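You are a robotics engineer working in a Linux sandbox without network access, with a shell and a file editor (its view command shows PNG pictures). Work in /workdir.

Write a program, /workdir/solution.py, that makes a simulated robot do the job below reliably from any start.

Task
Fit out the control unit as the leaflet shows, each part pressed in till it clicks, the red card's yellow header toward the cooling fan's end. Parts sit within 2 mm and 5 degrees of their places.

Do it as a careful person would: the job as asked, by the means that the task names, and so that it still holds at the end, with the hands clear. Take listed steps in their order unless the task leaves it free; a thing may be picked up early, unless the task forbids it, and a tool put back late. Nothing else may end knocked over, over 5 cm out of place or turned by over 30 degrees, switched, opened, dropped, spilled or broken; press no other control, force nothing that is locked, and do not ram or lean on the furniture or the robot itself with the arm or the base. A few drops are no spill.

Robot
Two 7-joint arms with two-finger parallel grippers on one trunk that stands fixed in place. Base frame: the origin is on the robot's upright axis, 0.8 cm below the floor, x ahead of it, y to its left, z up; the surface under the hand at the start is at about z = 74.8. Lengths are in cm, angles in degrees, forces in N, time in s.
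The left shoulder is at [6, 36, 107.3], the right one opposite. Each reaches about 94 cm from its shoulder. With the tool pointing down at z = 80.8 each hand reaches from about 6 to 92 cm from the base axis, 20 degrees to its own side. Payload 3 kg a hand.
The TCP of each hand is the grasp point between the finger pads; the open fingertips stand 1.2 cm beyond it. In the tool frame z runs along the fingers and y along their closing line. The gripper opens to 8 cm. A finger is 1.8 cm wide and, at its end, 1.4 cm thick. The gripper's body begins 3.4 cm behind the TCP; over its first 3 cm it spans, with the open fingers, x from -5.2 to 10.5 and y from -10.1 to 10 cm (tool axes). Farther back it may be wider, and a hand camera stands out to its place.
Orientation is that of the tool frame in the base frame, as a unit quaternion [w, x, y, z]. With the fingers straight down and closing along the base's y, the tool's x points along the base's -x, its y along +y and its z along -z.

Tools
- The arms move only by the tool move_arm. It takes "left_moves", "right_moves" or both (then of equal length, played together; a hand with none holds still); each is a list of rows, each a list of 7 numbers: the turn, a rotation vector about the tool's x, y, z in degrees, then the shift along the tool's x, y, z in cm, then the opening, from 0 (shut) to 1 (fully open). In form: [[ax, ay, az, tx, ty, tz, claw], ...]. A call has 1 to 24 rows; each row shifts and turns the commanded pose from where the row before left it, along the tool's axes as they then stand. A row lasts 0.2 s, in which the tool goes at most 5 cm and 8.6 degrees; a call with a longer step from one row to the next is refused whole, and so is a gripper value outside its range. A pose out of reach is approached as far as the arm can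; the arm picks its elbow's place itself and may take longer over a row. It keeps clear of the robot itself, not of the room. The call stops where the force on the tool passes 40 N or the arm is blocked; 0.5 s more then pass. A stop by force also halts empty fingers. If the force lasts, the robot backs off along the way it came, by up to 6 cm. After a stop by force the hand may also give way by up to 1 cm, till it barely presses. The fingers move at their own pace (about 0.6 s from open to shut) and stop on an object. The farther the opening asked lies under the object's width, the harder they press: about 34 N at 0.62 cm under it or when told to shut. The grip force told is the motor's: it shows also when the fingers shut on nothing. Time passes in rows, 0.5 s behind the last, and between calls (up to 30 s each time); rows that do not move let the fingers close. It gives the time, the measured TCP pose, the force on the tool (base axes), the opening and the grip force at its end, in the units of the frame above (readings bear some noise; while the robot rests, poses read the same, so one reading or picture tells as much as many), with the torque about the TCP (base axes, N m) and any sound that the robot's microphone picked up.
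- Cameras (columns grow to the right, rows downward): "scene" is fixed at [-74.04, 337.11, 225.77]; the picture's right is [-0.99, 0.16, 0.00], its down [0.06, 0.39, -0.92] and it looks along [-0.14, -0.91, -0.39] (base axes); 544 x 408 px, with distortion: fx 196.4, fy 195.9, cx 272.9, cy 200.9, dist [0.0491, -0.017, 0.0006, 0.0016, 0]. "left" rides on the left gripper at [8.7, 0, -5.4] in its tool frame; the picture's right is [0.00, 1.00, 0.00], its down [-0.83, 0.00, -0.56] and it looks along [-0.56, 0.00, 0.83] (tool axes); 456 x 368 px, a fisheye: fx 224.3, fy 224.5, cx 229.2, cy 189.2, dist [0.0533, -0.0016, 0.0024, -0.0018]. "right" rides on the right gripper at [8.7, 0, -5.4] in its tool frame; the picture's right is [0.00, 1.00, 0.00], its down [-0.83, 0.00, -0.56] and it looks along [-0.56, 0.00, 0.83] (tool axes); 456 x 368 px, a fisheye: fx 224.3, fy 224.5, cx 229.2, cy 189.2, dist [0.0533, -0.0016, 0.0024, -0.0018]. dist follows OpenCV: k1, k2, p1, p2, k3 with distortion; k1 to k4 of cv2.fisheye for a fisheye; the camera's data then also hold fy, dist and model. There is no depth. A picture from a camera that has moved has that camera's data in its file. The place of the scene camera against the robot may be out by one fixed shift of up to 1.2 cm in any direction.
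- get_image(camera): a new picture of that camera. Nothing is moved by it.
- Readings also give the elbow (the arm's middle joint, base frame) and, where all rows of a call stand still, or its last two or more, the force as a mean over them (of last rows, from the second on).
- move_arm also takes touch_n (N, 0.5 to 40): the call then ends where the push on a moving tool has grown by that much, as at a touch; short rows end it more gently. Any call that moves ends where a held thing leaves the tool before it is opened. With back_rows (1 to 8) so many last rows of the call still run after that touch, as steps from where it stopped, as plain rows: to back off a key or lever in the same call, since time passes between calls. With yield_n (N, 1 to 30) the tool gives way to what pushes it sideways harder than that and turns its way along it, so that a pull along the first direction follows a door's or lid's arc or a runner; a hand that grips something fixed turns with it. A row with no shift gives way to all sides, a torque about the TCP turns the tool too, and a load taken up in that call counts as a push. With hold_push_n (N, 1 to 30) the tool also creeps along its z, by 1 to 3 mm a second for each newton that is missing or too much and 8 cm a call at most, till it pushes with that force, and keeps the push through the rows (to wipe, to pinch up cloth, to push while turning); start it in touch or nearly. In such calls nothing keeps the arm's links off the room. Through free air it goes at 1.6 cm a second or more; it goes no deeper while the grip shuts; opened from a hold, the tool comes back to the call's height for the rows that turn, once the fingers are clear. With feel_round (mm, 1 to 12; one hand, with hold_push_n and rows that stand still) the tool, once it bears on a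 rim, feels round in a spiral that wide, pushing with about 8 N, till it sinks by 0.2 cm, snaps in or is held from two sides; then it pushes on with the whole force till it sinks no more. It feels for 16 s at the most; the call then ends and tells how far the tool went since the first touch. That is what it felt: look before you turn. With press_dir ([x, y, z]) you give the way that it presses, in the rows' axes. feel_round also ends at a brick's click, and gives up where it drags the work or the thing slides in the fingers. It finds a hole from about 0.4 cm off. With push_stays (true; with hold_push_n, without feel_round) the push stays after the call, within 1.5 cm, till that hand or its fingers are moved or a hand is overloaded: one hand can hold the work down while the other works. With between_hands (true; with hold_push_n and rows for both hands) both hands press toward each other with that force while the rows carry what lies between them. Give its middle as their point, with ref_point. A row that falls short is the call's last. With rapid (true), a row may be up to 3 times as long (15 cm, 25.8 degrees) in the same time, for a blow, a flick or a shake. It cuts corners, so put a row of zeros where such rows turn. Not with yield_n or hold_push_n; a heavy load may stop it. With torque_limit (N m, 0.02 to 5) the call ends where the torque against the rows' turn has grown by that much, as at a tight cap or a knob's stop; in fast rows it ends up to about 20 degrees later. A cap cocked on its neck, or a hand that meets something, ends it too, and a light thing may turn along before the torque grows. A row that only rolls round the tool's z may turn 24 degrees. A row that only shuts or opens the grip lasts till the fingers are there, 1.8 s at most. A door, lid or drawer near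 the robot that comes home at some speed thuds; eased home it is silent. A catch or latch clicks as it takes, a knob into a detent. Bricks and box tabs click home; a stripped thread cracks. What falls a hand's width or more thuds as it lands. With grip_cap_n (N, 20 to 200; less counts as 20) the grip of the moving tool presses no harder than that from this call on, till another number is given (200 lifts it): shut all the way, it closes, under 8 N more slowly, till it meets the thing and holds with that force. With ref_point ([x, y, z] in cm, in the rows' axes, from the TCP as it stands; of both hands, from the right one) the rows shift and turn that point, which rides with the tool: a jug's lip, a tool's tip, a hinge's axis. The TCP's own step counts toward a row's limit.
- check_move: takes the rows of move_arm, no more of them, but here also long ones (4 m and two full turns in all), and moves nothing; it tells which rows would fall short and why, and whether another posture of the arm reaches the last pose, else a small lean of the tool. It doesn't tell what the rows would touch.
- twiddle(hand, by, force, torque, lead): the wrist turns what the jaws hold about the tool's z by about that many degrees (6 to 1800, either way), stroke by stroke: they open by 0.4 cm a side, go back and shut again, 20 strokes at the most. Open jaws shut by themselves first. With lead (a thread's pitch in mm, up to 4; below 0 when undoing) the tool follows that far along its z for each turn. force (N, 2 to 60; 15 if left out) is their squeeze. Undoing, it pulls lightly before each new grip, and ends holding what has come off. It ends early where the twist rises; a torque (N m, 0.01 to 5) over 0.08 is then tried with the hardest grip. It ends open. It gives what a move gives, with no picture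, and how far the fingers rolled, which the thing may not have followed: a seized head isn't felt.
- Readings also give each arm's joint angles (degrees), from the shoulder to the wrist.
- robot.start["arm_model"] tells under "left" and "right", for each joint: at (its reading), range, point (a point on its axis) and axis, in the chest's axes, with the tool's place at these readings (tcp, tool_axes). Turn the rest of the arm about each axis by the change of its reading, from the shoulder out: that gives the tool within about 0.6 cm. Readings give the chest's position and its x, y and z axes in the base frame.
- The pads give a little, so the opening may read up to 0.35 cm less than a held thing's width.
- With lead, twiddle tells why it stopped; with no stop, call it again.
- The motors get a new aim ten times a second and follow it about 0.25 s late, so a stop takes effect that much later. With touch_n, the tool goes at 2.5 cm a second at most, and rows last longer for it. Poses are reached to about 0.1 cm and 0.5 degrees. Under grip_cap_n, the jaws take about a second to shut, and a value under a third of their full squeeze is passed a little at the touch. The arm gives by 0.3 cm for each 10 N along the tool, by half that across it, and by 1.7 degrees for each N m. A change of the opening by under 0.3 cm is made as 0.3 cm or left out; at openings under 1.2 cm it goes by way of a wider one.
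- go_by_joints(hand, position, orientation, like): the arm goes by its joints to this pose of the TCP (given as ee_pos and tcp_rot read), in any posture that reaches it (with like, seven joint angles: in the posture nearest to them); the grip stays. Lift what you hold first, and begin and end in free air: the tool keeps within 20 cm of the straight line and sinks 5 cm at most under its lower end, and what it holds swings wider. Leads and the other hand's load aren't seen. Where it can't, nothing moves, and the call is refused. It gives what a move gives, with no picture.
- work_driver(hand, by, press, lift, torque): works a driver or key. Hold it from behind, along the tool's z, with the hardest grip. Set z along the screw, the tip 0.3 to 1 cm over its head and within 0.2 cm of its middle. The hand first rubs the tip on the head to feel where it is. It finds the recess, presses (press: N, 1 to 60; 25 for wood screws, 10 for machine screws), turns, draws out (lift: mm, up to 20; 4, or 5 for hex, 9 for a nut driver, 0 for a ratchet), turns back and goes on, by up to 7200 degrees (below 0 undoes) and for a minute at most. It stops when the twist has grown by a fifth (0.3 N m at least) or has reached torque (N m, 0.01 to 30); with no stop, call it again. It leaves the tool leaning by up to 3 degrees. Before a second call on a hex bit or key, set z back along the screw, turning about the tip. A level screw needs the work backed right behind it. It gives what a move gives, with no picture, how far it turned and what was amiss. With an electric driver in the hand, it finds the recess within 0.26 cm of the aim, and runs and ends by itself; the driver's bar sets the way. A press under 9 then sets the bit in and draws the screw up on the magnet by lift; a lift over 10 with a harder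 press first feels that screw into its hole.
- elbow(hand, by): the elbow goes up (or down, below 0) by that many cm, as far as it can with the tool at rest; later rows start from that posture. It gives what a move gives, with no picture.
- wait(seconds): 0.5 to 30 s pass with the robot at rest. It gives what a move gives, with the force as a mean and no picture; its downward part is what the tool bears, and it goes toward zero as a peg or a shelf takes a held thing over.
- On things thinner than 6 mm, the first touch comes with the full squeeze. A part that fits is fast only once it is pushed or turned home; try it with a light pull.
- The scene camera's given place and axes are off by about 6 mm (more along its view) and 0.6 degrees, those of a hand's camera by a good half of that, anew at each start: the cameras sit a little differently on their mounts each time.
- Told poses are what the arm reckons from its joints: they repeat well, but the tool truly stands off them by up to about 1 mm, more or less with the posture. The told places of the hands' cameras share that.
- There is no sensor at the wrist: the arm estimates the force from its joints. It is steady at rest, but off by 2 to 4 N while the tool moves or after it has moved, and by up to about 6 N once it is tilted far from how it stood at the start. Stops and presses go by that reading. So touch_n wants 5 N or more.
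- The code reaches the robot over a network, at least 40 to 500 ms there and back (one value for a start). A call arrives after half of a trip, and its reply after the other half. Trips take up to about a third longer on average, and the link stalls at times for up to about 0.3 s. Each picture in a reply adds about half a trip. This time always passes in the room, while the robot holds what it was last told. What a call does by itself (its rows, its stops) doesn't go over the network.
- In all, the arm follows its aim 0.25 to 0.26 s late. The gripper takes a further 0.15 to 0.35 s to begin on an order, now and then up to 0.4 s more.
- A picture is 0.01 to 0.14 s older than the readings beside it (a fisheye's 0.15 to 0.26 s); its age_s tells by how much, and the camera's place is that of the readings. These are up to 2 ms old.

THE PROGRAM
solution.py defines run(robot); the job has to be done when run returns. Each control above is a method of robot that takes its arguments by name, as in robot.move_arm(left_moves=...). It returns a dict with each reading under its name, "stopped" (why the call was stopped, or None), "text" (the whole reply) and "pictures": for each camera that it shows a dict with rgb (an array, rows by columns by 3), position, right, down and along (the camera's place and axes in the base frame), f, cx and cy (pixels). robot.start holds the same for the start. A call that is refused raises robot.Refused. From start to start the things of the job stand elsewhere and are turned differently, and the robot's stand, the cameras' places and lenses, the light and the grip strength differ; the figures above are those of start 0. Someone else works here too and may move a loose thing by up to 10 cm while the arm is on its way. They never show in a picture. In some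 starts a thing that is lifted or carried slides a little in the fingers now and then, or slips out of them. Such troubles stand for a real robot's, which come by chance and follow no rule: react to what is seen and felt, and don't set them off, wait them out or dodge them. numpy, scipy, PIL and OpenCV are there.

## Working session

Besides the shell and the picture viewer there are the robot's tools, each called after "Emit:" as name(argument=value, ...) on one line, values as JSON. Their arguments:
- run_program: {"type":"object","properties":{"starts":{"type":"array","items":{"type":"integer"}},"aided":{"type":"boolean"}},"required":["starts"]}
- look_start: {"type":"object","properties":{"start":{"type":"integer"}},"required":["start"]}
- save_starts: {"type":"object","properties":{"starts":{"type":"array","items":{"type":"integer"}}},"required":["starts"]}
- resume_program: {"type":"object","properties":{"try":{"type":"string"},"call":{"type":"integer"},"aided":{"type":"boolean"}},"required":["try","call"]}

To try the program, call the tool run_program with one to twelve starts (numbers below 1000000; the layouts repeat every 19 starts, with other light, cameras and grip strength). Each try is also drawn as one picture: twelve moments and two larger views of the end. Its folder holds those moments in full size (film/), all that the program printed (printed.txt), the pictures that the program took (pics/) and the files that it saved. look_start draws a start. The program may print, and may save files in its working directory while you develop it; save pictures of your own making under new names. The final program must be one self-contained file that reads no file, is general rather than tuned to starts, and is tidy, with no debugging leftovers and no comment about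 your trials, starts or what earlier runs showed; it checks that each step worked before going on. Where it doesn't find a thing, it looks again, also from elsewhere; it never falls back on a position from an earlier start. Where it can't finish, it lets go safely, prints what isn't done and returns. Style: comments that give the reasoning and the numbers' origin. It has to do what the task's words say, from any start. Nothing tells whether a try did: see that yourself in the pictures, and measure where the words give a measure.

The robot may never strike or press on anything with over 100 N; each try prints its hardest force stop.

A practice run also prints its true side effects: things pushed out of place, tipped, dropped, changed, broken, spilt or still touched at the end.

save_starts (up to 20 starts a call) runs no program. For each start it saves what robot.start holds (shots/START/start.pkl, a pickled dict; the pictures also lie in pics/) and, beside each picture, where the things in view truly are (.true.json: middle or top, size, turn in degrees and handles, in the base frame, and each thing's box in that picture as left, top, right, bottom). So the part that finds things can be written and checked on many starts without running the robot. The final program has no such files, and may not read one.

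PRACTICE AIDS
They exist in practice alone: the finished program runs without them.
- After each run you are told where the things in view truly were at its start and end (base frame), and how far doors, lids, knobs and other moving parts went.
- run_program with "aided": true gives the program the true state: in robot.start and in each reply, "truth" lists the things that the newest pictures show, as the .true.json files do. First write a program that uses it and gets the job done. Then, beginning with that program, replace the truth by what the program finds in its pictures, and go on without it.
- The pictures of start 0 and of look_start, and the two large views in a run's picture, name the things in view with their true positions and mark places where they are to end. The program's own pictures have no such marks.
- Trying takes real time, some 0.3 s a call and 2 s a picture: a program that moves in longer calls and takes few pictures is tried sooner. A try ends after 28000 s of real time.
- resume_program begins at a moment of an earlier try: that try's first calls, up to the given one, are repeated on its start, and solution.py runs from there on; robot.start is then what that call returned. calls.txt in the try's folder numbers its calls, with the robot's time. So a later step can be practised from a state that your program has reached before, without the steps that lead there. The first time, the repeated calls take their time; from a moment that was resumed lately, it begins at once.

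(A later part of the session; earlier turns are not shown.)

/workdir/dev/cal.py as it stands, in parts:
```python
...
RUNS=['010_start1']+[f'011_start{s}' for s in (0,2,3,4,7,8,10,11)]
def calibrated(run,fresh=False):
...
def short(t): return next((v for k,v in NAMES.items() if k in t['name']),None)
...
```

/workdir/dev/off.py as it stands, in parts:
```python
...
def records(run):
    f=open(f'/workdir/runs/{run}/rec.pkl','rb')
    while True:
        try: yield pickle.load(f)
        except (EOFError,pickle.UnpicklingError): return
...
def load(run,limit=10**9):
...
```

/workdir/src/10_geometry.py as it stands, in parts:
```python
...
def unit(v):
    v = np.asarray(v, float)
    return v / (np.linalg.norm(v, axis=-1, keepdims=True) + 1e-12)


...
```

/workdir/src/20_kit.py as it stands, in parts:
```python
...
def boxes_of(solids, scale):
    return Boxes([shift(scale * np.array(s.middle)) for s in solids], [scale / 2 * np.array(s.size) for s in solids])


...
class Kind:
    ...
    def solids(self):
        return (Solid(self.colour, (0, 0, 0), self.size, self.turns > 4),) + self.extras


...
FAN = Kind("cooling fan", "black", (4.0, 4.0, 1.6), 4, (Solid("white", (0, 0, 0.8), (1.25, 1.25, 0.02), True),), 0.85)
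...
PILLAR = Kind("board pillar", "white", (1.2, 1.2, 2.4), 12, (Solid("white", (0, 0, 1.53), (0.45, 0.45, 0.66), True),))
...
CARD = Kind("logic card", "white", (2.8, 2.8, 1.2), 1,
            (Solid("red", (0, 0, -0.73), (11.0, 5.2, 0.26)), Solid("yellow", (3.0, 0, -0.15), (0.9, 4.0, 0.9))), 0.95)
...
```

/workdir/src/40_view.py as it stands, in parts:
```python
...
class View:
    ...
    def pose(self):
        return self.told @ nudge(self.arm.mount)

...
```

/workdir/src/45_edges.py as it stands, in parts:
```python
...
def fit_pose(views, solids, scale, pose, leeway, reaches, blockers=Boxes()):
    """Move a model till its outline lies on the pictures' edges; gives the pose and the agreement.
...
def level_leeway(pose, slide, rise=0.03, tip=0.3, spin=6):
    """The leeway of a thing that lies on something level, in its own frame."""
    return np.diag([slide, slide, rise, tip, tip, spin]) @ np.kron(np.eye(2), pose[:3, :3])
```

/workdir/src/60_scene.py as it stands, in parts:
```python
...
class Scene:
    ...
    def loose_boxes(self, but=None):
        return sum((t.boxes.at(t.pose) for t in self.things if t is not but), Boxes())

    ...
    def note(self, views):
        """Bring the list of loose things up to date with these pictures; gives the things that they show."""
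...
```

```bash
cd /workdir && cat src/55_things.py src/57_marks.py src/60_scene.py
```

```text
# ------------------------------------------------------------ the loose parts

@dataclass(eq=False)
class Thing:
    """Something loose on the bench; of no kind if it is not one of the parts."""
    kind: Kind
    pose: np.ndarray
    boxes: Boxes   # in its own frame
    misfits: dict  # for each kind that it might be, how badly its outlines fit, in pixels


@dataclass(eq=False)
class Blob:
    """A patch of one colour in a picture, with its outline cast on the surface under it."""
    view: View
    colour: str
    shadow: np.ndarray
    pixel: float   # cm to a pixel there
    yellow: bool
    middle: np.ndarray


BEARINGS = np.array([(np.cos(a), np.sin(a)) for a in np.arange(24) * np.pi / 12])
FAMILY = {"orange": "warm", "red": "warm", "yellow": "warm"}


def find_blobs(view, height):
    """The patches of the parts' colours in a picture, with their outlines cast on this level."""
    blobs = []
    for colour in ("warm", "blue", "green", "black", "white"):
        mask = (view.likeness(colour) > 0.45).astype(np.uint8)
        if colour == "white":  # the blurred rim of a warm thing passes for white
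            mask &= 1 - cv2.dilate((view.likeness("warm") > 0.45).astype(np.uint8), disc(5))
        if colour == "green":  # the wire entries nearly cut a terminal block in two
            mask = cv2.morphologyEx(mask, cv2.MORPH_CLOSE, disc(3))
        mask = cv2.morphologyEx(mask, cv2.MORPH_OPEN, disc(3))
        for contour in cv2.findContours(mask, cv2.RETR_EXTERNAL, cv2.CHAIN_APPROX_NONE)[0]:
            shadow = view.on_level(contour[:, 0].astype(float), height)
            area = cv2.contourArea(np.float32(shadow[:, :2]))
            if len(contour) >= 14 and (5 if colour == "black" else 0.8) < area < 150:
                inside = cv2.drawContours(np.zeros_like(mask), [contour], 0, 1, -1) & mask
                _, warmth, greenness = (np.median(tint[inside > 0]) for tint in view.tints)
                ray = shadow.mean(0) - view.eye
                middle = shadow.mean(0) + 0.8 * ray / ray[2]  # the parts' middles are some 0.8 cm up
                blobs.append(Blob(view, colour, shadow, np.linalg.norm(ray) / view.focal[0], greenness > -0.1 * warmth, middle[:2]))
    # The card's can and chips and the fan's hub are not things of their own.
    hosts = [(b, cv2.convexHull(np.float32(b.shadow[:, :2]))) for b in blobs if b.colour in ("warm", "black")]
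    return [b for b in blobs if not any(
        host is not b and cv2.pointPolygonTest(hull, b.shadow.mean(0)[:2].tolist(), False) > 0 for host, hull in hosts)]


def resting_poses(kind):
    """How a part can lie, with how unusual that is: on its broadest face it is steadiest."""
    faces = {0: turn(Y * 90), 1: turn(X * 90), 2: np.eye(4)}
    usual = 2 if kind is CARD else int(np.argmin(kind.size))
    axes = (2,) if kind is CARD else (0, 2) if kind in (PILLAR, FAN) else (0, 1, 2)
    return [(faces[axis], 0.0 if axis == usual else 0.35) for axis in axes]


def match_outlines(kind, blobs, height, scale):
    """The pose in which a part of this kind casts the blobs' outlines best, and the misfit in pixels.

    Outlines are compared by their extents in 24 directions, for each face down and each 4 degrees of turn.
    """
    rounding = blobs[0].pixel + 0.04  # blur and bevels take off the corners
    solids = [s for s in kind.solids if FAMILY.get(s.colour, s.colour) == blobs[0].colour]
    vertices = np.vstack([replace(s, size=np.maximum(np.array(s.size) - 2 * rounding / scale, 0)).vertices(scale) for s in solids])
    poses, oddness = zip(*[(turn(Z * yaw) @ face, odd) for face, odd in resting_poses(kind)
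                           for yaw in range(0, 360 if kind is PILLAR else 180, 4)])
    poses = np.array(poses)
    turned = vertices @ poses[:, :3, :3].transpose(0, 2, 1)
    lift = -boxes_of(kind.solids, scale).at(poses).lowest()[:, None]
    extents = turned[..., :2] @ BEARINGS.T
    centre = np.tile(np.mean([b.middle for b in blobs], 0), (len(poses), 1))
    weights = 1 / np.array([b.pixel + 0.03 for b in blobs])[:, None, None]
    for _ in range(3):
        misses = []
        for blob in blobs:
            eye = blob.view.eye
            spread = (eye[2] - height) / (eye[2] - height - lift - turned[..., 2])
            cast = (spread[..., None] * (extents + ((centre - eye[:2]) @ BEARINGS.T)[:, None])).max(1)
            miss = ((blob.shadow - eye)[:, :2] @ BEARINGS.T).max(0) + 0.5 * blob.pixel - cast - rounding * spread.mean()
            misses.append(miss - np.clip(miss.mean(1, keepdims=True), -0.4 * blob.pixel, 0.4 * blob.pixel))
        centre += 0.9 * 2 * (np.array(misses) * weights ** 2).sum(0) @ BEARINGS / len(BEARINGS) / (weights ** 2).sum()
    # A picture that shows only a piece of the thing must not spoil the others' verdict.
    misfit = np.minimum(np.sqrt(((misses * weights) ** 2).mean(2)), 4).mean(0) + oddness
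    best = misfit.argmin()
    return shift(*centre[best], height + lift[best, 0]) @ poses[best], misfit[best]


def make_things(blobs, height, scale):
    """Group the blobs of several pictures by place and colour, and tell what each group is."""
    groups = []
    for blob in sorted(blobs, key=lambda b: b.pixel):
        home = [g for g in groups if g[0].colour == blob.colour and np.linalg.norm(g[0].middle - blob.middle) < 1.8]
        if not home:
            groups.append([blob])
        elif len(home[0]) < 4 and all(b.view is not blob.view for b in home[0]):
            home[0].append(blob)
    things = []
    for group in groups:
        colour, yellow = group[0].colour, np.mean([b.yellow for b in group]) > 0.5
        kinds = [k for k in KINDS if (k in (ORANGE_RELAY, CARD, YELLOW_FUSE if yellow else RED_FUSE) if colour == "warm"
                                      else k.colour == colour and k is not CARD)]
        matches = {kind: match_outlines(kind, group, height, scale) for kind in kinds}
        misfits = {kind: misfit for kind, (_, misfit) in matches.items()}
        kind = min(kinds, key=misfits.get)
        if misfits[kind] < (3.5 if kind is CARD else 2.2):  # the card may lie aslant on its rest
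            things.append(Thing(kind, matches[kind][0], boxes_of(kind.solids, scale), misfits))
        else:  # the card's rest, which is 1.2 cm high, or things that touch
            pose, size = rectangle_round(group[0].shadow[:, :2], height + 0.6 * scale)
            things.append(Thing(None, pose, Boxes([np.eye(4)], [(size[0] / 2, size[1] / 2, 0.6 * scale)]), misfits))
    return things
# ------------------------------------------------------- which end is the top

def marks_of(kind):
    """What tells a part's top: a tone, spots that have it, spots that don't, and the way their face looks."""
    def spots(xs, ys, zs):
        return np.array(list(itertools.product(xs, ys, zs)), float)

    x, y, z = np.array(kind.size) / 2
    if kind.ways:  # wire entries on both sides, above the middle
        entries = 0.762 * (np.arange(kind.ways) - (kind.ways - 1) / 2)
        return [("dark", spots(entries, [side * y], (0.4, 0.5, 0.6)), spots(entries, [side * y], (-0.5, -0.2)), side * Y)
                for side in (-1, 1)]
    if kind is PILLAR:  # the pin, which shows from all round
        return [("white", spots([0], [0], (1.5, 1.6, 1.7)), spots([0], [0], (-1.6, -1.7, -1.8)), np.zeros(3))]
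    if kind is CARD:  # the yellow header, against the chips at the other end
        return [("pale", spots([3], (-1, 0, 1), [0.3]), spots([-3], (-1, 0, 1), [-0.5]), Z)]
    if kind is FAN:  # the hub
        return [("pale", spots((-0.2, 0.2), (-0.2, 0.2), [z]), spots((-0.9, 0.9), (-0.9, 0.9), [z]), Z)]
    across = np.linspace(-0.55, 0.55, 7) * x  # the rating, printed across the top
    return [("dark" if kind.colour in ("white", "yellow") else "pale",
             spots(across, (-0.12, 0, 0.12), [z]), spots(across, (-0.7, -0.55, 0.55, 0.7), [z]), Z)]


def mark_strength(kind, pose, scale, views, blockers):
    """How clearly the pictures show the marks where this pose puts them; NaN if none could show them."""
    strengths = []
    for view, (tone, marked, plain, normal) in itertools.product(views, marks_of(kind)):
        marked, plain = place(pose, scale * marked), place(pose, scale * plain)
        facing = not normal.any() or unit(view.eye - marked.mean(0)) @ pose[:3, :3] @ normal > 0.33
        if facing and view.sees(np.vstack([marked, plain]), blockers).all():
            strengths.append(np.subtract(*(view.sample(view.likeness(tone), view.pixels(p)).mean() for p in (marked, plain))))
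    return np.mean(strengths) if strengths else np.nan


def lookalike_poses(kind, pose):
    """The poses that differ in how the part would go into its socket, but hardly in its outline."""
    if kind is CARD:
        return [pose, pose @ turn(Z * 180)]
    x, y, z = kind.size
    quarters = [turn(axis * 90) for axis, a, b in ((X, y, z), (Y, x, z)) if abs(a - b) < 0.3]
    return [pose @ quarter @ flip for quarter in [np.eye(4)] + quarters for flip in (np.eye(4), turn(X * 180))]
# ------------------------------------------------------ what stands where

class Scene:
    """What is known of the bench and all that is on it."""

    def __init__(self):
        self.board, self.scale = shift(0, 0, BENCH_GUESS + BOARD_HEIGHT), 1.0
        self.top = None          # the bench's outline
        self.clutter = Boxes()   # the leaflet and the other big things
        self.things = []
        self.fitted = []

    @property
    def height(self):
        return self.board[2, 3] - BOARD_HEIGHT * self.scale

    def inset(self, points):
        """How far the points lie inside the bench's outline."""
        return np.array([cv2.pointPolygonTest(self.top, (float(p[0]), float(p[1])), True) for p in points])

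    def chassis(self):
        return boxes_of([CHASSIS], self.scale).at(self.board)

    def fitted_boxes(self):
        return sum((boxes_of(s.kind.solids, self.scale).at(self.board @ seated_pose(s, self.scale)) for s in self.fitted), Boxes())

    def unit_boxes(self):
        """The control unit as it stands now."""
        studs = [Solid("brass", (x, y, 0.35), (0.5, 0.5, 0.7)) for x, y in STUDS]
        return self.chassis() + boxes_of([*SOCKETS, *CAPACITORS, *studs], self.scale).at(self.board) + self.fitted_boxes()

    def loose_boxes(self, but=None):
        return sum((t.boxes.at(t.pose) for t in self.things if t is not but), Boxes())

    def obstacles(self, but=None):
        return self.unit_boxes() + self.clutter + self.loose_boxes(but)

    def map_bench(self, views):
        """Find the bench's outline and the big things that stand on it."""
        bench, looks = map_of(views, "bench", self.height)
        self.top = cv2.convexHull(np.float32(patches(bench > 0, 5)[0]))
        on_top = cv2.fillConvexPoly(np.zeros(bench.shape, np.uint8), np.int32((self.top - GRID[0, 0]) / CELL)[..., ::-1].copy(), 1)
        off_board = (abs(place(inverse(self.board), grid_at(0))[..., :2]) > np.array(CHASSIS.size[:2]) * self.scale / 2 + 1).any(-1)
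        self.clutter = Boxes()
        for i, cells in enumerate(patches((on_top > 0) & off_board & (looks > 0) & (bench == 0), 7.5)):
            pose, size = rectangle_round(cells, self.height)
            if i == 0 and size[0] > 30:
                self.clutter += leaflet_box(cells, self.height)
            else:  # a carton or a spool; they are less than 10 cm high
                self.clutter += Boxes([pose], [(size[0] / 2, size[1] / 2, 10)])

    def note(self, views):
        """Bring the list of loose things up to date with these pictures; gives the things that they show."""
        blockers = self.unit_boxes() + self.clutter

        def whole(blob):
            view, centre = blob.view, blob.shadow.mean(0)
            return (np.linalg.norm(centre[:2] - view.eye[:2]) < 1.25 * (view.eye[2] - self.height) and self.inset([centre])[0] > 0.5
                    and view.sees(blob.shadow + 2.5 * blob.pixel * unit(blob.shadow - centre)).all()
                    and not blockers.hide(view.eye, blob.shadow).any())

        def absent(thing):
            centre = thing.pose[None, :3, 3]
            return any(v.sees(centre, blockers)[0] and v.sample(v.likeness("bench"), v.pixels(centre))[0] > 0.7 for v in views
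                       if np.linalg.norm(centre[0, :2] - v.eye[:2]) < 1.25 * (v.eye[2] - self.height))

        blobs = [blob for view in views for blob in find_blobs(view, self.height) if whole(blob)]
        seen = [t for t in make_things(blobs, self.height, self.scale) if not (t.kind and absent(t))]
        self.things = seen + [old for old in self.things if not absent(old) and all(
            np.linalg.norm(t.pose[:2, 3] - old.pose[:2, 3]) > 1.5 for t in seen)]
        return seen
```

```bash
cd /workdir && cat src/70_travel.py src/75_look.py dev/e3.py dev/rec.py dev/off.py dev/cal.py
```

```text
# ------------------------------------------------------- moving about the bench

class Body:
    """Both arms, moved about the scene without touching it or each other."""

    def __init__(self, robot, scene):
        self.link, self.scene = Link(robot), scene
        self.arms = Arm(self.link, "left"), Arm(self.link, "right")

    def other(self, arm):
        return self.arms[arm is self.arms[0]]

    def nearest_first(self, point):
        return sorted(self.arms, key=lambda arm: -arm.sign * point[1])

    def clearance(self, boxes, poses, obstacles):
        """How far these boxes stay from the obstacles and the bench's top at each of the poses."""
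        boxes = boxes.at(poses)
        return np.minimum(boxes.gap(obstacles), boxes.lowest() - self.scene.height)

    def way(self, arm, goal, joints, level):
        """Poses along a straight line, no lower than the level, that turn as the joints would turn the tool.

        Turning the short way round could run the wrist into its stop.
        """
        def turning(count):
            return arm.kinematics.forward(np.linspace(arm.joints, joints, count))[0]

        rough = turning(13)
        angle = 12 * max(distance(a, b)[1] for a, b in zip(rough, rough[1:]))
        count = 2 + int(max(angle / 8, distance(arm.aim, goal)[0] / 4.6))
        poses = turning(count)
        poses[:, :3, 3] = np.linspace(arm.aim[:3, 3], goal[:3, 3], count)
        poses[0], poses[-1] = arm.aim, goal
        poses[:, 2, 3] = np.maximum(poses[:, 2, 3], level)
        return poses

    def travel(self, arm, goal, meeting=False):
        """Go to a pose in free air, as low as is safe. Unless they are to meet, the other hand makes room."""
        (joints,), (strain,) = arm.kinematics.solve(goal[None])
        if np.isinf(strain):
            raise Trouble(f"the {arm.side} hand cannot reach there")
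        other = self.other(arm)
        if not meeting and arm.sign * (goal[1, 3] - other.aim[1, 3]) < 38 and abs(other.aim[1, 3]) < abs(PARKED[1]) - 1:
            self.park(other)
        obstacles = self.scene.obstacles() + other.boxes().grown(1.0).at(other.aim)
        boxes = arm.boxes()
        # The arm lags behind its aim and cuts corners, so it needs room where it has any.
        room = min(2.0, 0.9 * self.clearance(boxes, np.array([arm.aim, goal]), obstacles).min())
        for level in self.scene.height + np.array([0, 9, 13, 18, 24, 32]):
            poses = self.way(arm, goal, joints, level)
            if self.clearance(boxes, poses, obstacles).min() >= room:
                break
        else:
            raise Trouble(f"the {arm.side} hand finds no free way")
        if not arm.trace([poses[0], *poses, poses[-1], goal]) and self.link.reply["stopped"]:
            raise Trouble(f"the {arm.side} hand was stopped on its way")
        # The arm picks its elbow's place itself; now and then that has to be put right.
        if abs(arm.joints - joints).max() > 20 or distance(arm.pose, goal)[0] > 0.4:
            arm.swing(goal, joints)
        if (distance(arm.pose, goal) > (0.6, 3)).any():
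            raise Trouble(f"the {arm.side} hand fell short")

    def park(self, arm):
        self.travel(arm, shift(PARKED[0], arm.sign * PARKED[1], PARKED[2]) @ TOOL_DOWN, meeting=True)

    def usable(self, arm, poses, room=2.5):
        """The cost of each pose for an open hand: infinite where it has no room or is out of reach."""
        cost = np.full(len(poses), np.inf)
        free = self.clearance(padded_hand(8), poses, self.scene.obstacles()) >= room
        if free.any():
            joints, strain = arm.kinematics.solve(poses[free])
            cost[free] = strain + abs(joints - arm.joints).max(1) / 60
        return cost

    def overview(self, offset=0.0):
        """Eight pictures that cover the bench, from 38 cm above it, where the hands clear all that stands there."""
        views = []
        for arm in self.arms:
            arm.grip(8)
        for x, tilt, y in ((44, 18, 14), (44, 18, -14), (58, 25, -14), (58, 25, 14)):
            goals = {arm: tool_for_camera((x - offset, y + offset + 28 * arm.sign, 112), tilt, 0) for arm in self.arms}
            if views:
                move_together(goals)
            else:
                for arm in self.arms:
                    self.travel(arm, goals[arm], meeting=True)
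            views += [arm.look() for arm in self.arms]
        return views

    def tour_of_board(self, arm):
        """Six pictures of the board with the hand turned as differently as can be, to calibrate its camera."""
        centre = self.scene.board[:3, 3]
        poses = np.array([tool_for_camera(centre + 23 * place(turn(Z * heading) @ turn(-Y * (tilt - 10)), Z), tilt, heading)
                          for heading in range(0, 360, 20) for tilt in (4, 20, 36, 52)])
        cost = self.usable(arm, poses)
        poses, cost = poses[np.isfinite(cost)], cost[np.isfinite(cost)]
        chosen = [poses[cost.argmin()]]
        for _ in range(5):
            # A tilt tells as much as a turn about the vertical that is twice as large.
            novelty = [min(np.linalg.norm((pose - c)[:3, :3] * [[1], [1], [2]]) for c in chosen) for pose in poses]
            chosen.append(poses[np.argmax(novelty - 0.05 * cost)])
        rolls = arm.kinematics.solve(np.array(chosen))[0][:, 6]
        views = []
        for i in np.argsort(rolls * np.sign(rolls.mean() - arm.joints[6])):
            self.travel(arm, chosen[i])
            views.append(arm.look())
        return views
# ------------------------------------------------------------- a closer look

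def viewpoints(centre):
    """Tool poses that show a point from all round, 18 cm off and 42 degrees from the vertical, and their bearings."""
    poses, bearings = [], []
    for bearing, (aside, tilt) in itertools.product(range(0, 360, 30), ((0, 22), (0, 37), (0, 54), (30, 54), (-30, 54))):
        toward_eye = place(turn(Z * bearing), X)
        poses.append(tool_for_camera(centre + 12 * toward_eye + 13.5 * Z, tilt, bearing + 180 + aside))
        bearings.append(toward_eye)
    return np.array(poses), np.array(bearings)
def run(robot):
    import time
    scene=Scene(); body=Body(robot,scene)
    views=body.overview()
    for a in body.arms: learn_palette(a,views)
    pose,k=spot_board(views,BENCH_GUESS+1.5)
    near=[v for v in views if np.linalg.norm(v.eye[:2]-pose[:2,3])<42]
    scene.board,scene.scale,ag=calibrate(near,pose,k,(6,5,4,3))
    scene.map_bench(views); scene.note(views)
    for a in body.arms: near+=body.tour_of_board(a)
    scene.board,scene.scale,ag=calibrate(near,scene.board,scene.scale,(6,4,3,2,2))
    print('cal',ag,scene.board[:3,3],scene.scale,scene.height,body.link.reply['time'])
    scene.map_bench(views); scene.things=[]; scene.note(views)
    for t in sorted([t for t in scene.things if t.kind and t.misfits[t.kind]<2.4],key=lambda t:t.pose[1,3]):
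        arm=body.nearest_first(t.pose[:3,3])[0]
        poses,bs=viewpoints(t.pose[:3,3]); last=None
        for i in range(2):
            cost=body.usable(arm,poses)
            if last is not None: cost+=3*(bs@last)
            if not np.isfinite(cost).any(): print('no view',t.kind.name,t.pose[:3,3]); break
            j=cost.argmin(); last=bs[j]
            try: body.travel(arm,poses[j]); arm.look()
            except Trouble as e: print(e,t.kind.name)
    print('end',body.link.reply['time'])


# DEV: record all calls
import pickle as _pk, time as _tm
class _Rec:
    def __init__(s,r):
        s._r=r; s.start=r.start; s.Refused=r.Refused; s._f=open('rec.pkl','wb'); _pk.dump(('start',{},r.start),s._f); s._n=0
    def __getattr__(s,n):
        def f(**k):
            try: out=getattr(s._r,n)(**k)
            except s._r.Refused as e:
                _pk.dump((n,k,str(e)),s._f); print('   REFUSED',n,str(e)[:200]); raise
            s._n+=1; _pk.dump((n,k,out),s._f); s._f.flush()
            return out
        return f
_run=run
def run(robot):
    _run(_Rec(robot))
"""offline helpers: load src modules, replay recorded pictures as Views"""
import glob, pickle, sys, time, json, os
for _f in sorted(glob.glob('/workdir/src/*.py')): exec(compile(open(_f).read(),_f,'exec'))
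np.set_printoptions(precision=2,suppress=True,linewidth=170)
def records(run):
    f=open(f'/workdir/runs/{run}/rec.pkl','rb')
    while True:
        try: yield pickle.load(f)
        except (EOFError,pickle.UnpicklingError): return
class FakeRobot:
    class Refused(Exception): pass
    def __init__(s,start): s.start=start
def load(run,limit=10**9):
    rs=records(run); start=next(rs)[2]; link=Link(FakeRobot(start)); arms={h:Arm(link,h) for h in('left','right')}; views=[]; truth={}
    for i,(n,k,r) in enumerate(rs):
        if isinstance(r,str): continue
        for t in r.get('truth',[]): truth[(t['name'],tuple(t['centre']))]=t
        if n=='get_image':
            v=View(r['pictures'][k['camera']],arms[k['camera']]); v.index=i+1; views.append(v)
            if len(views)>=limit: break
        elif n!='check_move': link.reply=r
    return link,arms,views,list(truth.values())
def sheet(ims,nc,path='/workdir/view/a.png',sc=1,flip=True):
    ims=[np.clip(i,0,255).astype(np.uint8) for i in ims]
    ims=[np.dstack([i]*3) if i.ndim==2 else i for i in ims]
    ims=[cv2.resize(np.ascontiguousarray(i[::-1,::-1] if flip else i),None,fx=sc,fy=sc,interpolation=cv2.INTER_AREA if sc<1 else cv2.INTER_CUBIC) for i in ims]
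    while len(ims)%nc: ims.append(ims[0]*0)
    cv2.imwrite(path,np.vstack([np.hstack(ims[i:i+nc]) for i in range(0,len(ims),nc)])[...,::-1])
def masks(v):
    out=v.rgb*0+110
    for c,col in(('white',(255,255,255)),('black',(0,0,0)),('warm',(255,120,0)),('blue',(0,0,255)),('green',(0,200,0))): out[v.likeness(c)>.5]=col
    return out
def crop(v,im,p,r=24,sc=4):
    u=v.pixels(np.array(p,float)); return cv2.resize(cv2.getRectSubPix(np.clip(im,0,255).astype(np.uint8),(2*r,2*r),(round(float(u[0]))-.5,round(float(u[1]))-.5)),None,fx=sc,fy=sc,interpolation=cv2.INTER_NEAREST)
exec(open('/workdir/dev/off.py').read())
import functools
RUNS=['010_start1']+[f'011_start{s}' for s in (0,2,3,4,7,8,10,11)]
def calibrated(run,fresh=False):
    link,arms,views,truth=load(run)
    for a in arms.values(): learn_palette(a,views[:8])
    sc=Scene(); f=f'/workdir/runs/{run}/cal.pkl'
    if os.path.exists(f) and not fresh: sc.board,sc.scale,arms['left'].mount,arms['right'].mount=pickle.load(open(f,'rb'))
    else:
        pose,k=spot_board(views[:8],BENCH_GUESS+1.5)
        near=[v for v in views[:8] if np.linalg.norm(v.eye[:2]-pose[:2,3])<42]
        pose,k,ag=calibrate(near,pose,k,(6,5,4,3))
        sc.board,sc.scale,ag=calibrate(near+views[8:20],pose,k,(6,4,3,2,2))
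        pickle.dump((sc.board,sc.scale,arms['left'].mount,arms['right'].mount),open(f,'wb'))
    sc.map_bench(views[:8])
    return sc,arms,views,truth
NAMES={'plug-in relay':'relay','cartridge fuse':'fuse','two-way':'2-way','three-way':'3-way','four-way':'4-way','five-way':'5-way','encoder':'encoder','cooling':'fan','pillar':'pillar','logic':'card'}
def short(t): return next((v for k,v in NAMES.items() if k in t['name']),None)
def true_top(t):
    n=short(t); a=t['yaw']+(180 if n in('relay','fuse','encoder') else -90 if 'way' in n else 0)
    return place(turn(Z*a),X) if t['tilt']>45 else Z
```

```bash
cd /workdir && ls dev runs | head -80; cat > dev/t20.py <<'EOF'
exec(open('/workdir/dev/cal.py').read())
res={}
for run in RUNS:
    if run=='011_start3': continue
    sc,arms,views,truth=calibrated(run)
    tr=[t for t in truth if short(t)]
    if run==RUNS[0]: print(tr[0])
    for v in views[20:]:
        sc.things=[]
        seen=sc.note([v])
        for t in seen:
            if not t.kind or t.kind is CARD: continue
            d=np.linalg.norm(t.pose[:3,3]-v.eye)
            if d>21: continue
            m=min(tr,key=lambda q:np.linalg.norm(np.array(q['centre'][:2])-t.pose[:2,3]))
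            c=np.array(m['centre'],float)
            if np.linalg.norm(c[:2]-t.pose[:2,3])>1.5: continue
            L=level_leeway(t.pose,.5)
            p,a=fit_pose([v],t.kind.solids[:1] if t.kind is FAN else t.kind.solids,sc.scale,t.pose,L[[0,1,5]],(4,2),sc.loose_boxes(t))
            toward=unit((v.eye-c)*[1,1,0])
            def mid(p):
                b=boxes_of(t.kind.solids,sc.scale)
                return p[:3,3]+ (p[:3,2]*0.33*sc.scale if t.kind is PILLAR else 0)
            e=mid(p)-c; e0=mid(t.pose)-c
            res.setdefault(t.kind.name,[]).append((e@toward,e@np.cross(Z,toward),e[2],e0@toward,e0@np.cross(Z,toward),a))
for k,r in res.items():
    r=np.array(r); print(k.ljust(22),len(r),'mean',r.mean(0),'sd',r.std(0))
EOF
python3 dev/t20.py
```

```text
dev:
ba0.pkl
ba0.py
ba1.py
base.py
cal.py
e1.py
e2.py
e3.py
edge.py
faces.pkl
kin.py
mont.py
mot.py
off.py
rec.py
show.py
t.py

runs:
002_start1
003_start0
004_start0
005_start0
006_start0
007_start0
008_start0
009_start0
009_start1
009_start10
009_start11
009_start2
009_start3
009_start4
009_start5
009_start6
009_start7
009_start8
009_start9
010_start1
011_start0
011_start10
011_start11
011_start2
011_start3
011_start4
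011_start7
011_start8
{'name': 'plug-in relay', 'centre': [80.0, 26.6, 74.5], 'size': [2.3, 3.0, 3.9], 'yaw': 36.0, 'tilt': 90, 'foot_top_z': [73.3, 75.6]}
board pillar           120 mean [-0.04  0.   -0.03 -0.07  0.    0.84] sd [0.08 0.05 0.04 0.08 0.06 0.1 ]
encoder module         17 mean [-0.03  0.02 -0.03 -0.12  0.02  0.96] sd [0.06 0.07 0.05 0.05 0.06 0.06]
5-way terminal block   37 mean [-0.08 -0.01 -0.03 -0.05 -0.01  0.76] sd [0.07 0.06 0.05 0.07 0.06 0.13]
cooling fan            20 mean [ 0.02  0.   -0.02  0.01 -0.    0.85] sd [0.05 0.06 0.04 0.05 0.06 0.04]
4-way terminal block   40 mean [-0.06 -0.02 -0.02 -0.03 -0.02  0.75] sd [0.06 0.06 0.04 0.06 0.05 0.11]
blue relay             34 mean [-0.04  0.   -0.02 -0.05  0.    0.82] sd [0.05 0.07 0.03 0.05 0.06 0.13]
3-way terminal block   29 mean [-0.05  0.   -0.03 -0.05 -0.01  0.74] sd [0.06 0.05 0.05 0.05 0.04 0.11]
2-way terminal block   37 mean [-0.06 -0.03 -0.02 -0.04 -0.02  0.76] sd [0.06 0.06 0.05 0.06 0.05 0.11]
blue fuse              27 mean [-0.02 -0.01 -0.01 -0.02 -0.01  0.87] sd [0.07 0.06 0.04 0.06 0.06 0.13]
red fuse               30 mean [-0.07 -0.02  0.   -0.05 -0.02  0.61] sd [0.08 0.06 0.04 0.07 0.06 0.11]
orange relay           72 mean [-0.05 -0.02 -0.01 -0.06 -0.02  0.77] sd [0.08 0.06 0.03 0.08 0.06 0.12]
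yellow fuse            30 mean [-0.07 -0.01  0.   -0.05 -0.01  0.81] sd [0.07 0.07 0.04 0.07 0.07 0.12]
```

```bash
cd /workdir && df -h . | tail -1; du -sh runs shots 2>/dev/null; ls shots | head -30 | tr '\n' ' '; cat > dev/t21.py <<'EOF'
exec(open('/workdir/dev/off.py').read())
n=0
for name,k,r in records('011_start0'):
    n+=1
    if 30<n<36: print(name,{a:(len(b) if isinstance(b,list) else b) for a,b in k.items()},list(r.get('pictures',{}).keys()),r.get('time'),r.get('stopped'), [x for x in r.keys() if 'left' not in x and 'right' not in x])
    if n==36: print(r['text'][:1500]); break
EOF
python3 dev/t21.py; cat runs/008_start0/printed.txt | cut -c1-260 | tail -40
```

```text
/dev/vda        252G  2.1G   80G   3% /
662M	runs
46M	shots
0 1 10 11 12 13 14 15 16 17 18 2 3 4 5 6 7 8 9 move_arm {'left_moves': 6} [] 59.6 None ['stopped', 'text', 'time', 'chest position', 'chest axes', 'truth', 'pictures']
move_arm {'right_moves': 21} [] 64.5 None ['stopped', 'text', 'time', 'chest position', 'chest axes', 'truth', 'pictures']
go_by_joints {'hand': 'right', 'position': 3, 'orientation': 4, 'like': 7} [] 66.1 None ['stopped', 'text', 'time', 'chest position', 'chest axes', 'truth', 'pictures']
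get_image {'camera': 'right'} ['right'] None None ['stopped', 'text', 'taken', 'truth', 'pictures']
move_arm {'right_moves': 12} [] 69.9 None ['stopped', 'text', 'time', 'chest position', 'chest axes', 'truth', 'pictures']
taken
card touch 0 0.15 h=2.92 right t 340.9 p [65.21, 15.64, 81.08] F [1.0, 1.5, 0.5] o 2.9 34.1 {'stopped': "ommanded pose now lies on the row's line, as far along as the tool got"}
card touch 0 0 h=3.33 right t 345.2 p [65.31, 15.66, 81.49] F [0.6, 1.2, -1.6] o 2.9 34.1 {'stopped': "ommanded pose now lies on the row's line, as far along as the tool got"}
feel h=2.88 right t 358.5 p [65.24, 15.58, 81.04] F [-0.9, -1.1, 0.7] o 2.9 34.3 {'stopped': ' or is held from two sides; the commanded pose is now the measured one', 'the right tool went since the first touch': '[-0.05, -0.06, 0.01]'}
["right joints allow a turn about the tool's z of: [170.0, -180.0]", 'the right tool went since the first touch: [-0.05, -0.06, 0.01]', 'stopped in row 3 (right hand): it sank and bears again, or is held from two sides; the commanded pose is now the measured o
push 10 h=2.87 right t 360.0 p [65.26, 15.6, 81.03] F [-4.4, -4.1, 9.8] o 2.9 33.8 {}
push 15 h=2.86 right t 361.5 p [65.27, 15.61, 81.02] F [-6.6, -6.1, 14.8] o 2.9 33.9 {}
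push 20 h=2.85 right t 363.1 p [65.28, 15.62, 81.01] F [-8.6, -7.6, 19.6] o 2.9 34.0 {}
push 25 h=2.79 right t 364.6 p [65.25, 15.6, 80.95] F [-11.4, -9.6, 24.5] o 2.94 33.7 {'heard': 'snap'}
grip 3.80 right t 367.4 p [65.24, 15.6, 80.94] F [-0.3, 0.7, 0.1] o 3.83 0.2 {}
grip 4.27 left t 377.5 p [67.06, 33.87, 85.16] F [0.9, 0.9, 0.1] o 4.32 0.2 {}
down left t 379.5 p [66.97, 33.92, 76.15] F [0.8, 1.2, -0.5] o 4.32 0.2 {}
grip 0.00 left t 381.4 p [66.98, 33.93, 76.15] F [0.7, 1.0, -0.4] o 2.61 34.3 {}
up left t 382.7 p [67.04, 33.94, 88.16] F [1.3, 1.1, -2.6] o 2.61 33.7 {}
grip 3.87 right t 390.8 p [44.96, -6.27, 97.56] F [2.2, 0.4, -1.0] o 3.83 0.1 {}
grip 0.00 right t 394.1 p [45.05, -2.14, 93.26] F [2.6, 0.0, -1.7] o 2.57 34.2 {}
other left t 394.1 p [44.97, -0.02, 91.97] F [-3.0, 0.9, -0.5] o 2.61 33.8 {}
grip 3.87 left t 395.4 p [44.98, -0.02, 91.97] F [-1.6, 0.6, -0.4] o 3.89 0.0 {}
other right t 395.4 p [45.02, -2.13, 93.26] F [0.8, 0.4, -1.6] o 2.57 34.5 {}
t3 touch 0 0 h=0.40 right t 411.2 p [69.34, -3.05, 79.39] F [0.7, 0.6, -0.1] o 2.57 33.9 {'stopped': "ommanded pose now lies on the row's line, as far along as the tool got"}
push 10 h=0.37 right t 412.9 p [69.35, -3.01, 79.36] F [-4.2, -2.5, 10.8] o 2.57 34.5 {}
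push 15 h=0.37 right t 414.5 p [69.35, -3.01, 79.36] F [-5.9, -3.7, 14.4] o 2.57 34.3 {}
push 20 h=0.36 right t 416.1 p [69.35, -3.01, 79.35] F [-8.5, -5.0, 19.9] o 2.57 34.4 {}
push 25 h=0.27 right t 417.6 p [69.31, -3.01, 79.26] F [-11.7, -6.5, 24.8] o 2.57 34.0 {'heard': 'snap'}
grip 3.50 right t 420.9 p [69.29, -3.01, 79.26] F [1.0, 0.1, 0.0] o 3.46 0.1 {}
no ik [47.07 41.33 85.15]
Traceback (most recent call last):
  File "solution.py", line 152, in run
    h,L=b.bring('left',[46.3,42.1,75.6],135,4.01*S,2.4*S,'u')
        ~~~~~~~^^^^^^^^^^^^^^^^^^^^^^^^^^^^^^^^^^^^^^^^^^^^^^
  File "solution.py", line 117, in bring
    s.jump(a,p+[0,0,9],R); s.grip(a,W+1.6); s.go(a,p,R,v=2); s.tell(a,'down'); s.grip(a,0); s.go(a,p+[0,0,12],R); s.tell(a,'up'); s.pic(a,tag+'a')
    ~~~~~~^^^^^^^^^^^^^^^
  File "solution.py", line 107, in jump
    if e[i]>.1: print('no ik',p); raise Exception
                                  ^^^^^^^^^^^^^^^
Exception
```

```bash
cd /workdir && sed -n 1,60p dev/t.py | head -5; python3 - <<'EOF'
import json,glob
for s in range(19):
    seen={}
    for f in glob.glob(f'shots/{s}/pics/*.true.json'):
        d=json.load(open(f))
        for t in (d if isinstance(d,list) else d.get('things',[])):
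            seen[(t['name'],tuple(t.get('centre',t.get('top'))))]=t
    c=[t for t in seen.values() if 'card' in t['name']]
    print(s,len(seen),[(t['name'],t['centre'],t['size'],t.get('yaw'),t.get('tilt')) for t in c])
EOF
```

```text
exec(open('/workdir/dev/cal.py').read())
import collections
R=collections.defaultdict(list); ims=[]
for run in RUNS:
    sc,arms,views,truth=calibrated(run)
0 16 []
1 16 []
2 16 []
3 16 []
4 16 []
5 16 []
6 16 []
7 16 []
8 16 []
9 16 []
10 16 []
11 16 []
12 16 []
13 16 []
14 16 []
15 16 []
16 16 []
17 16 []
18 16 []
```

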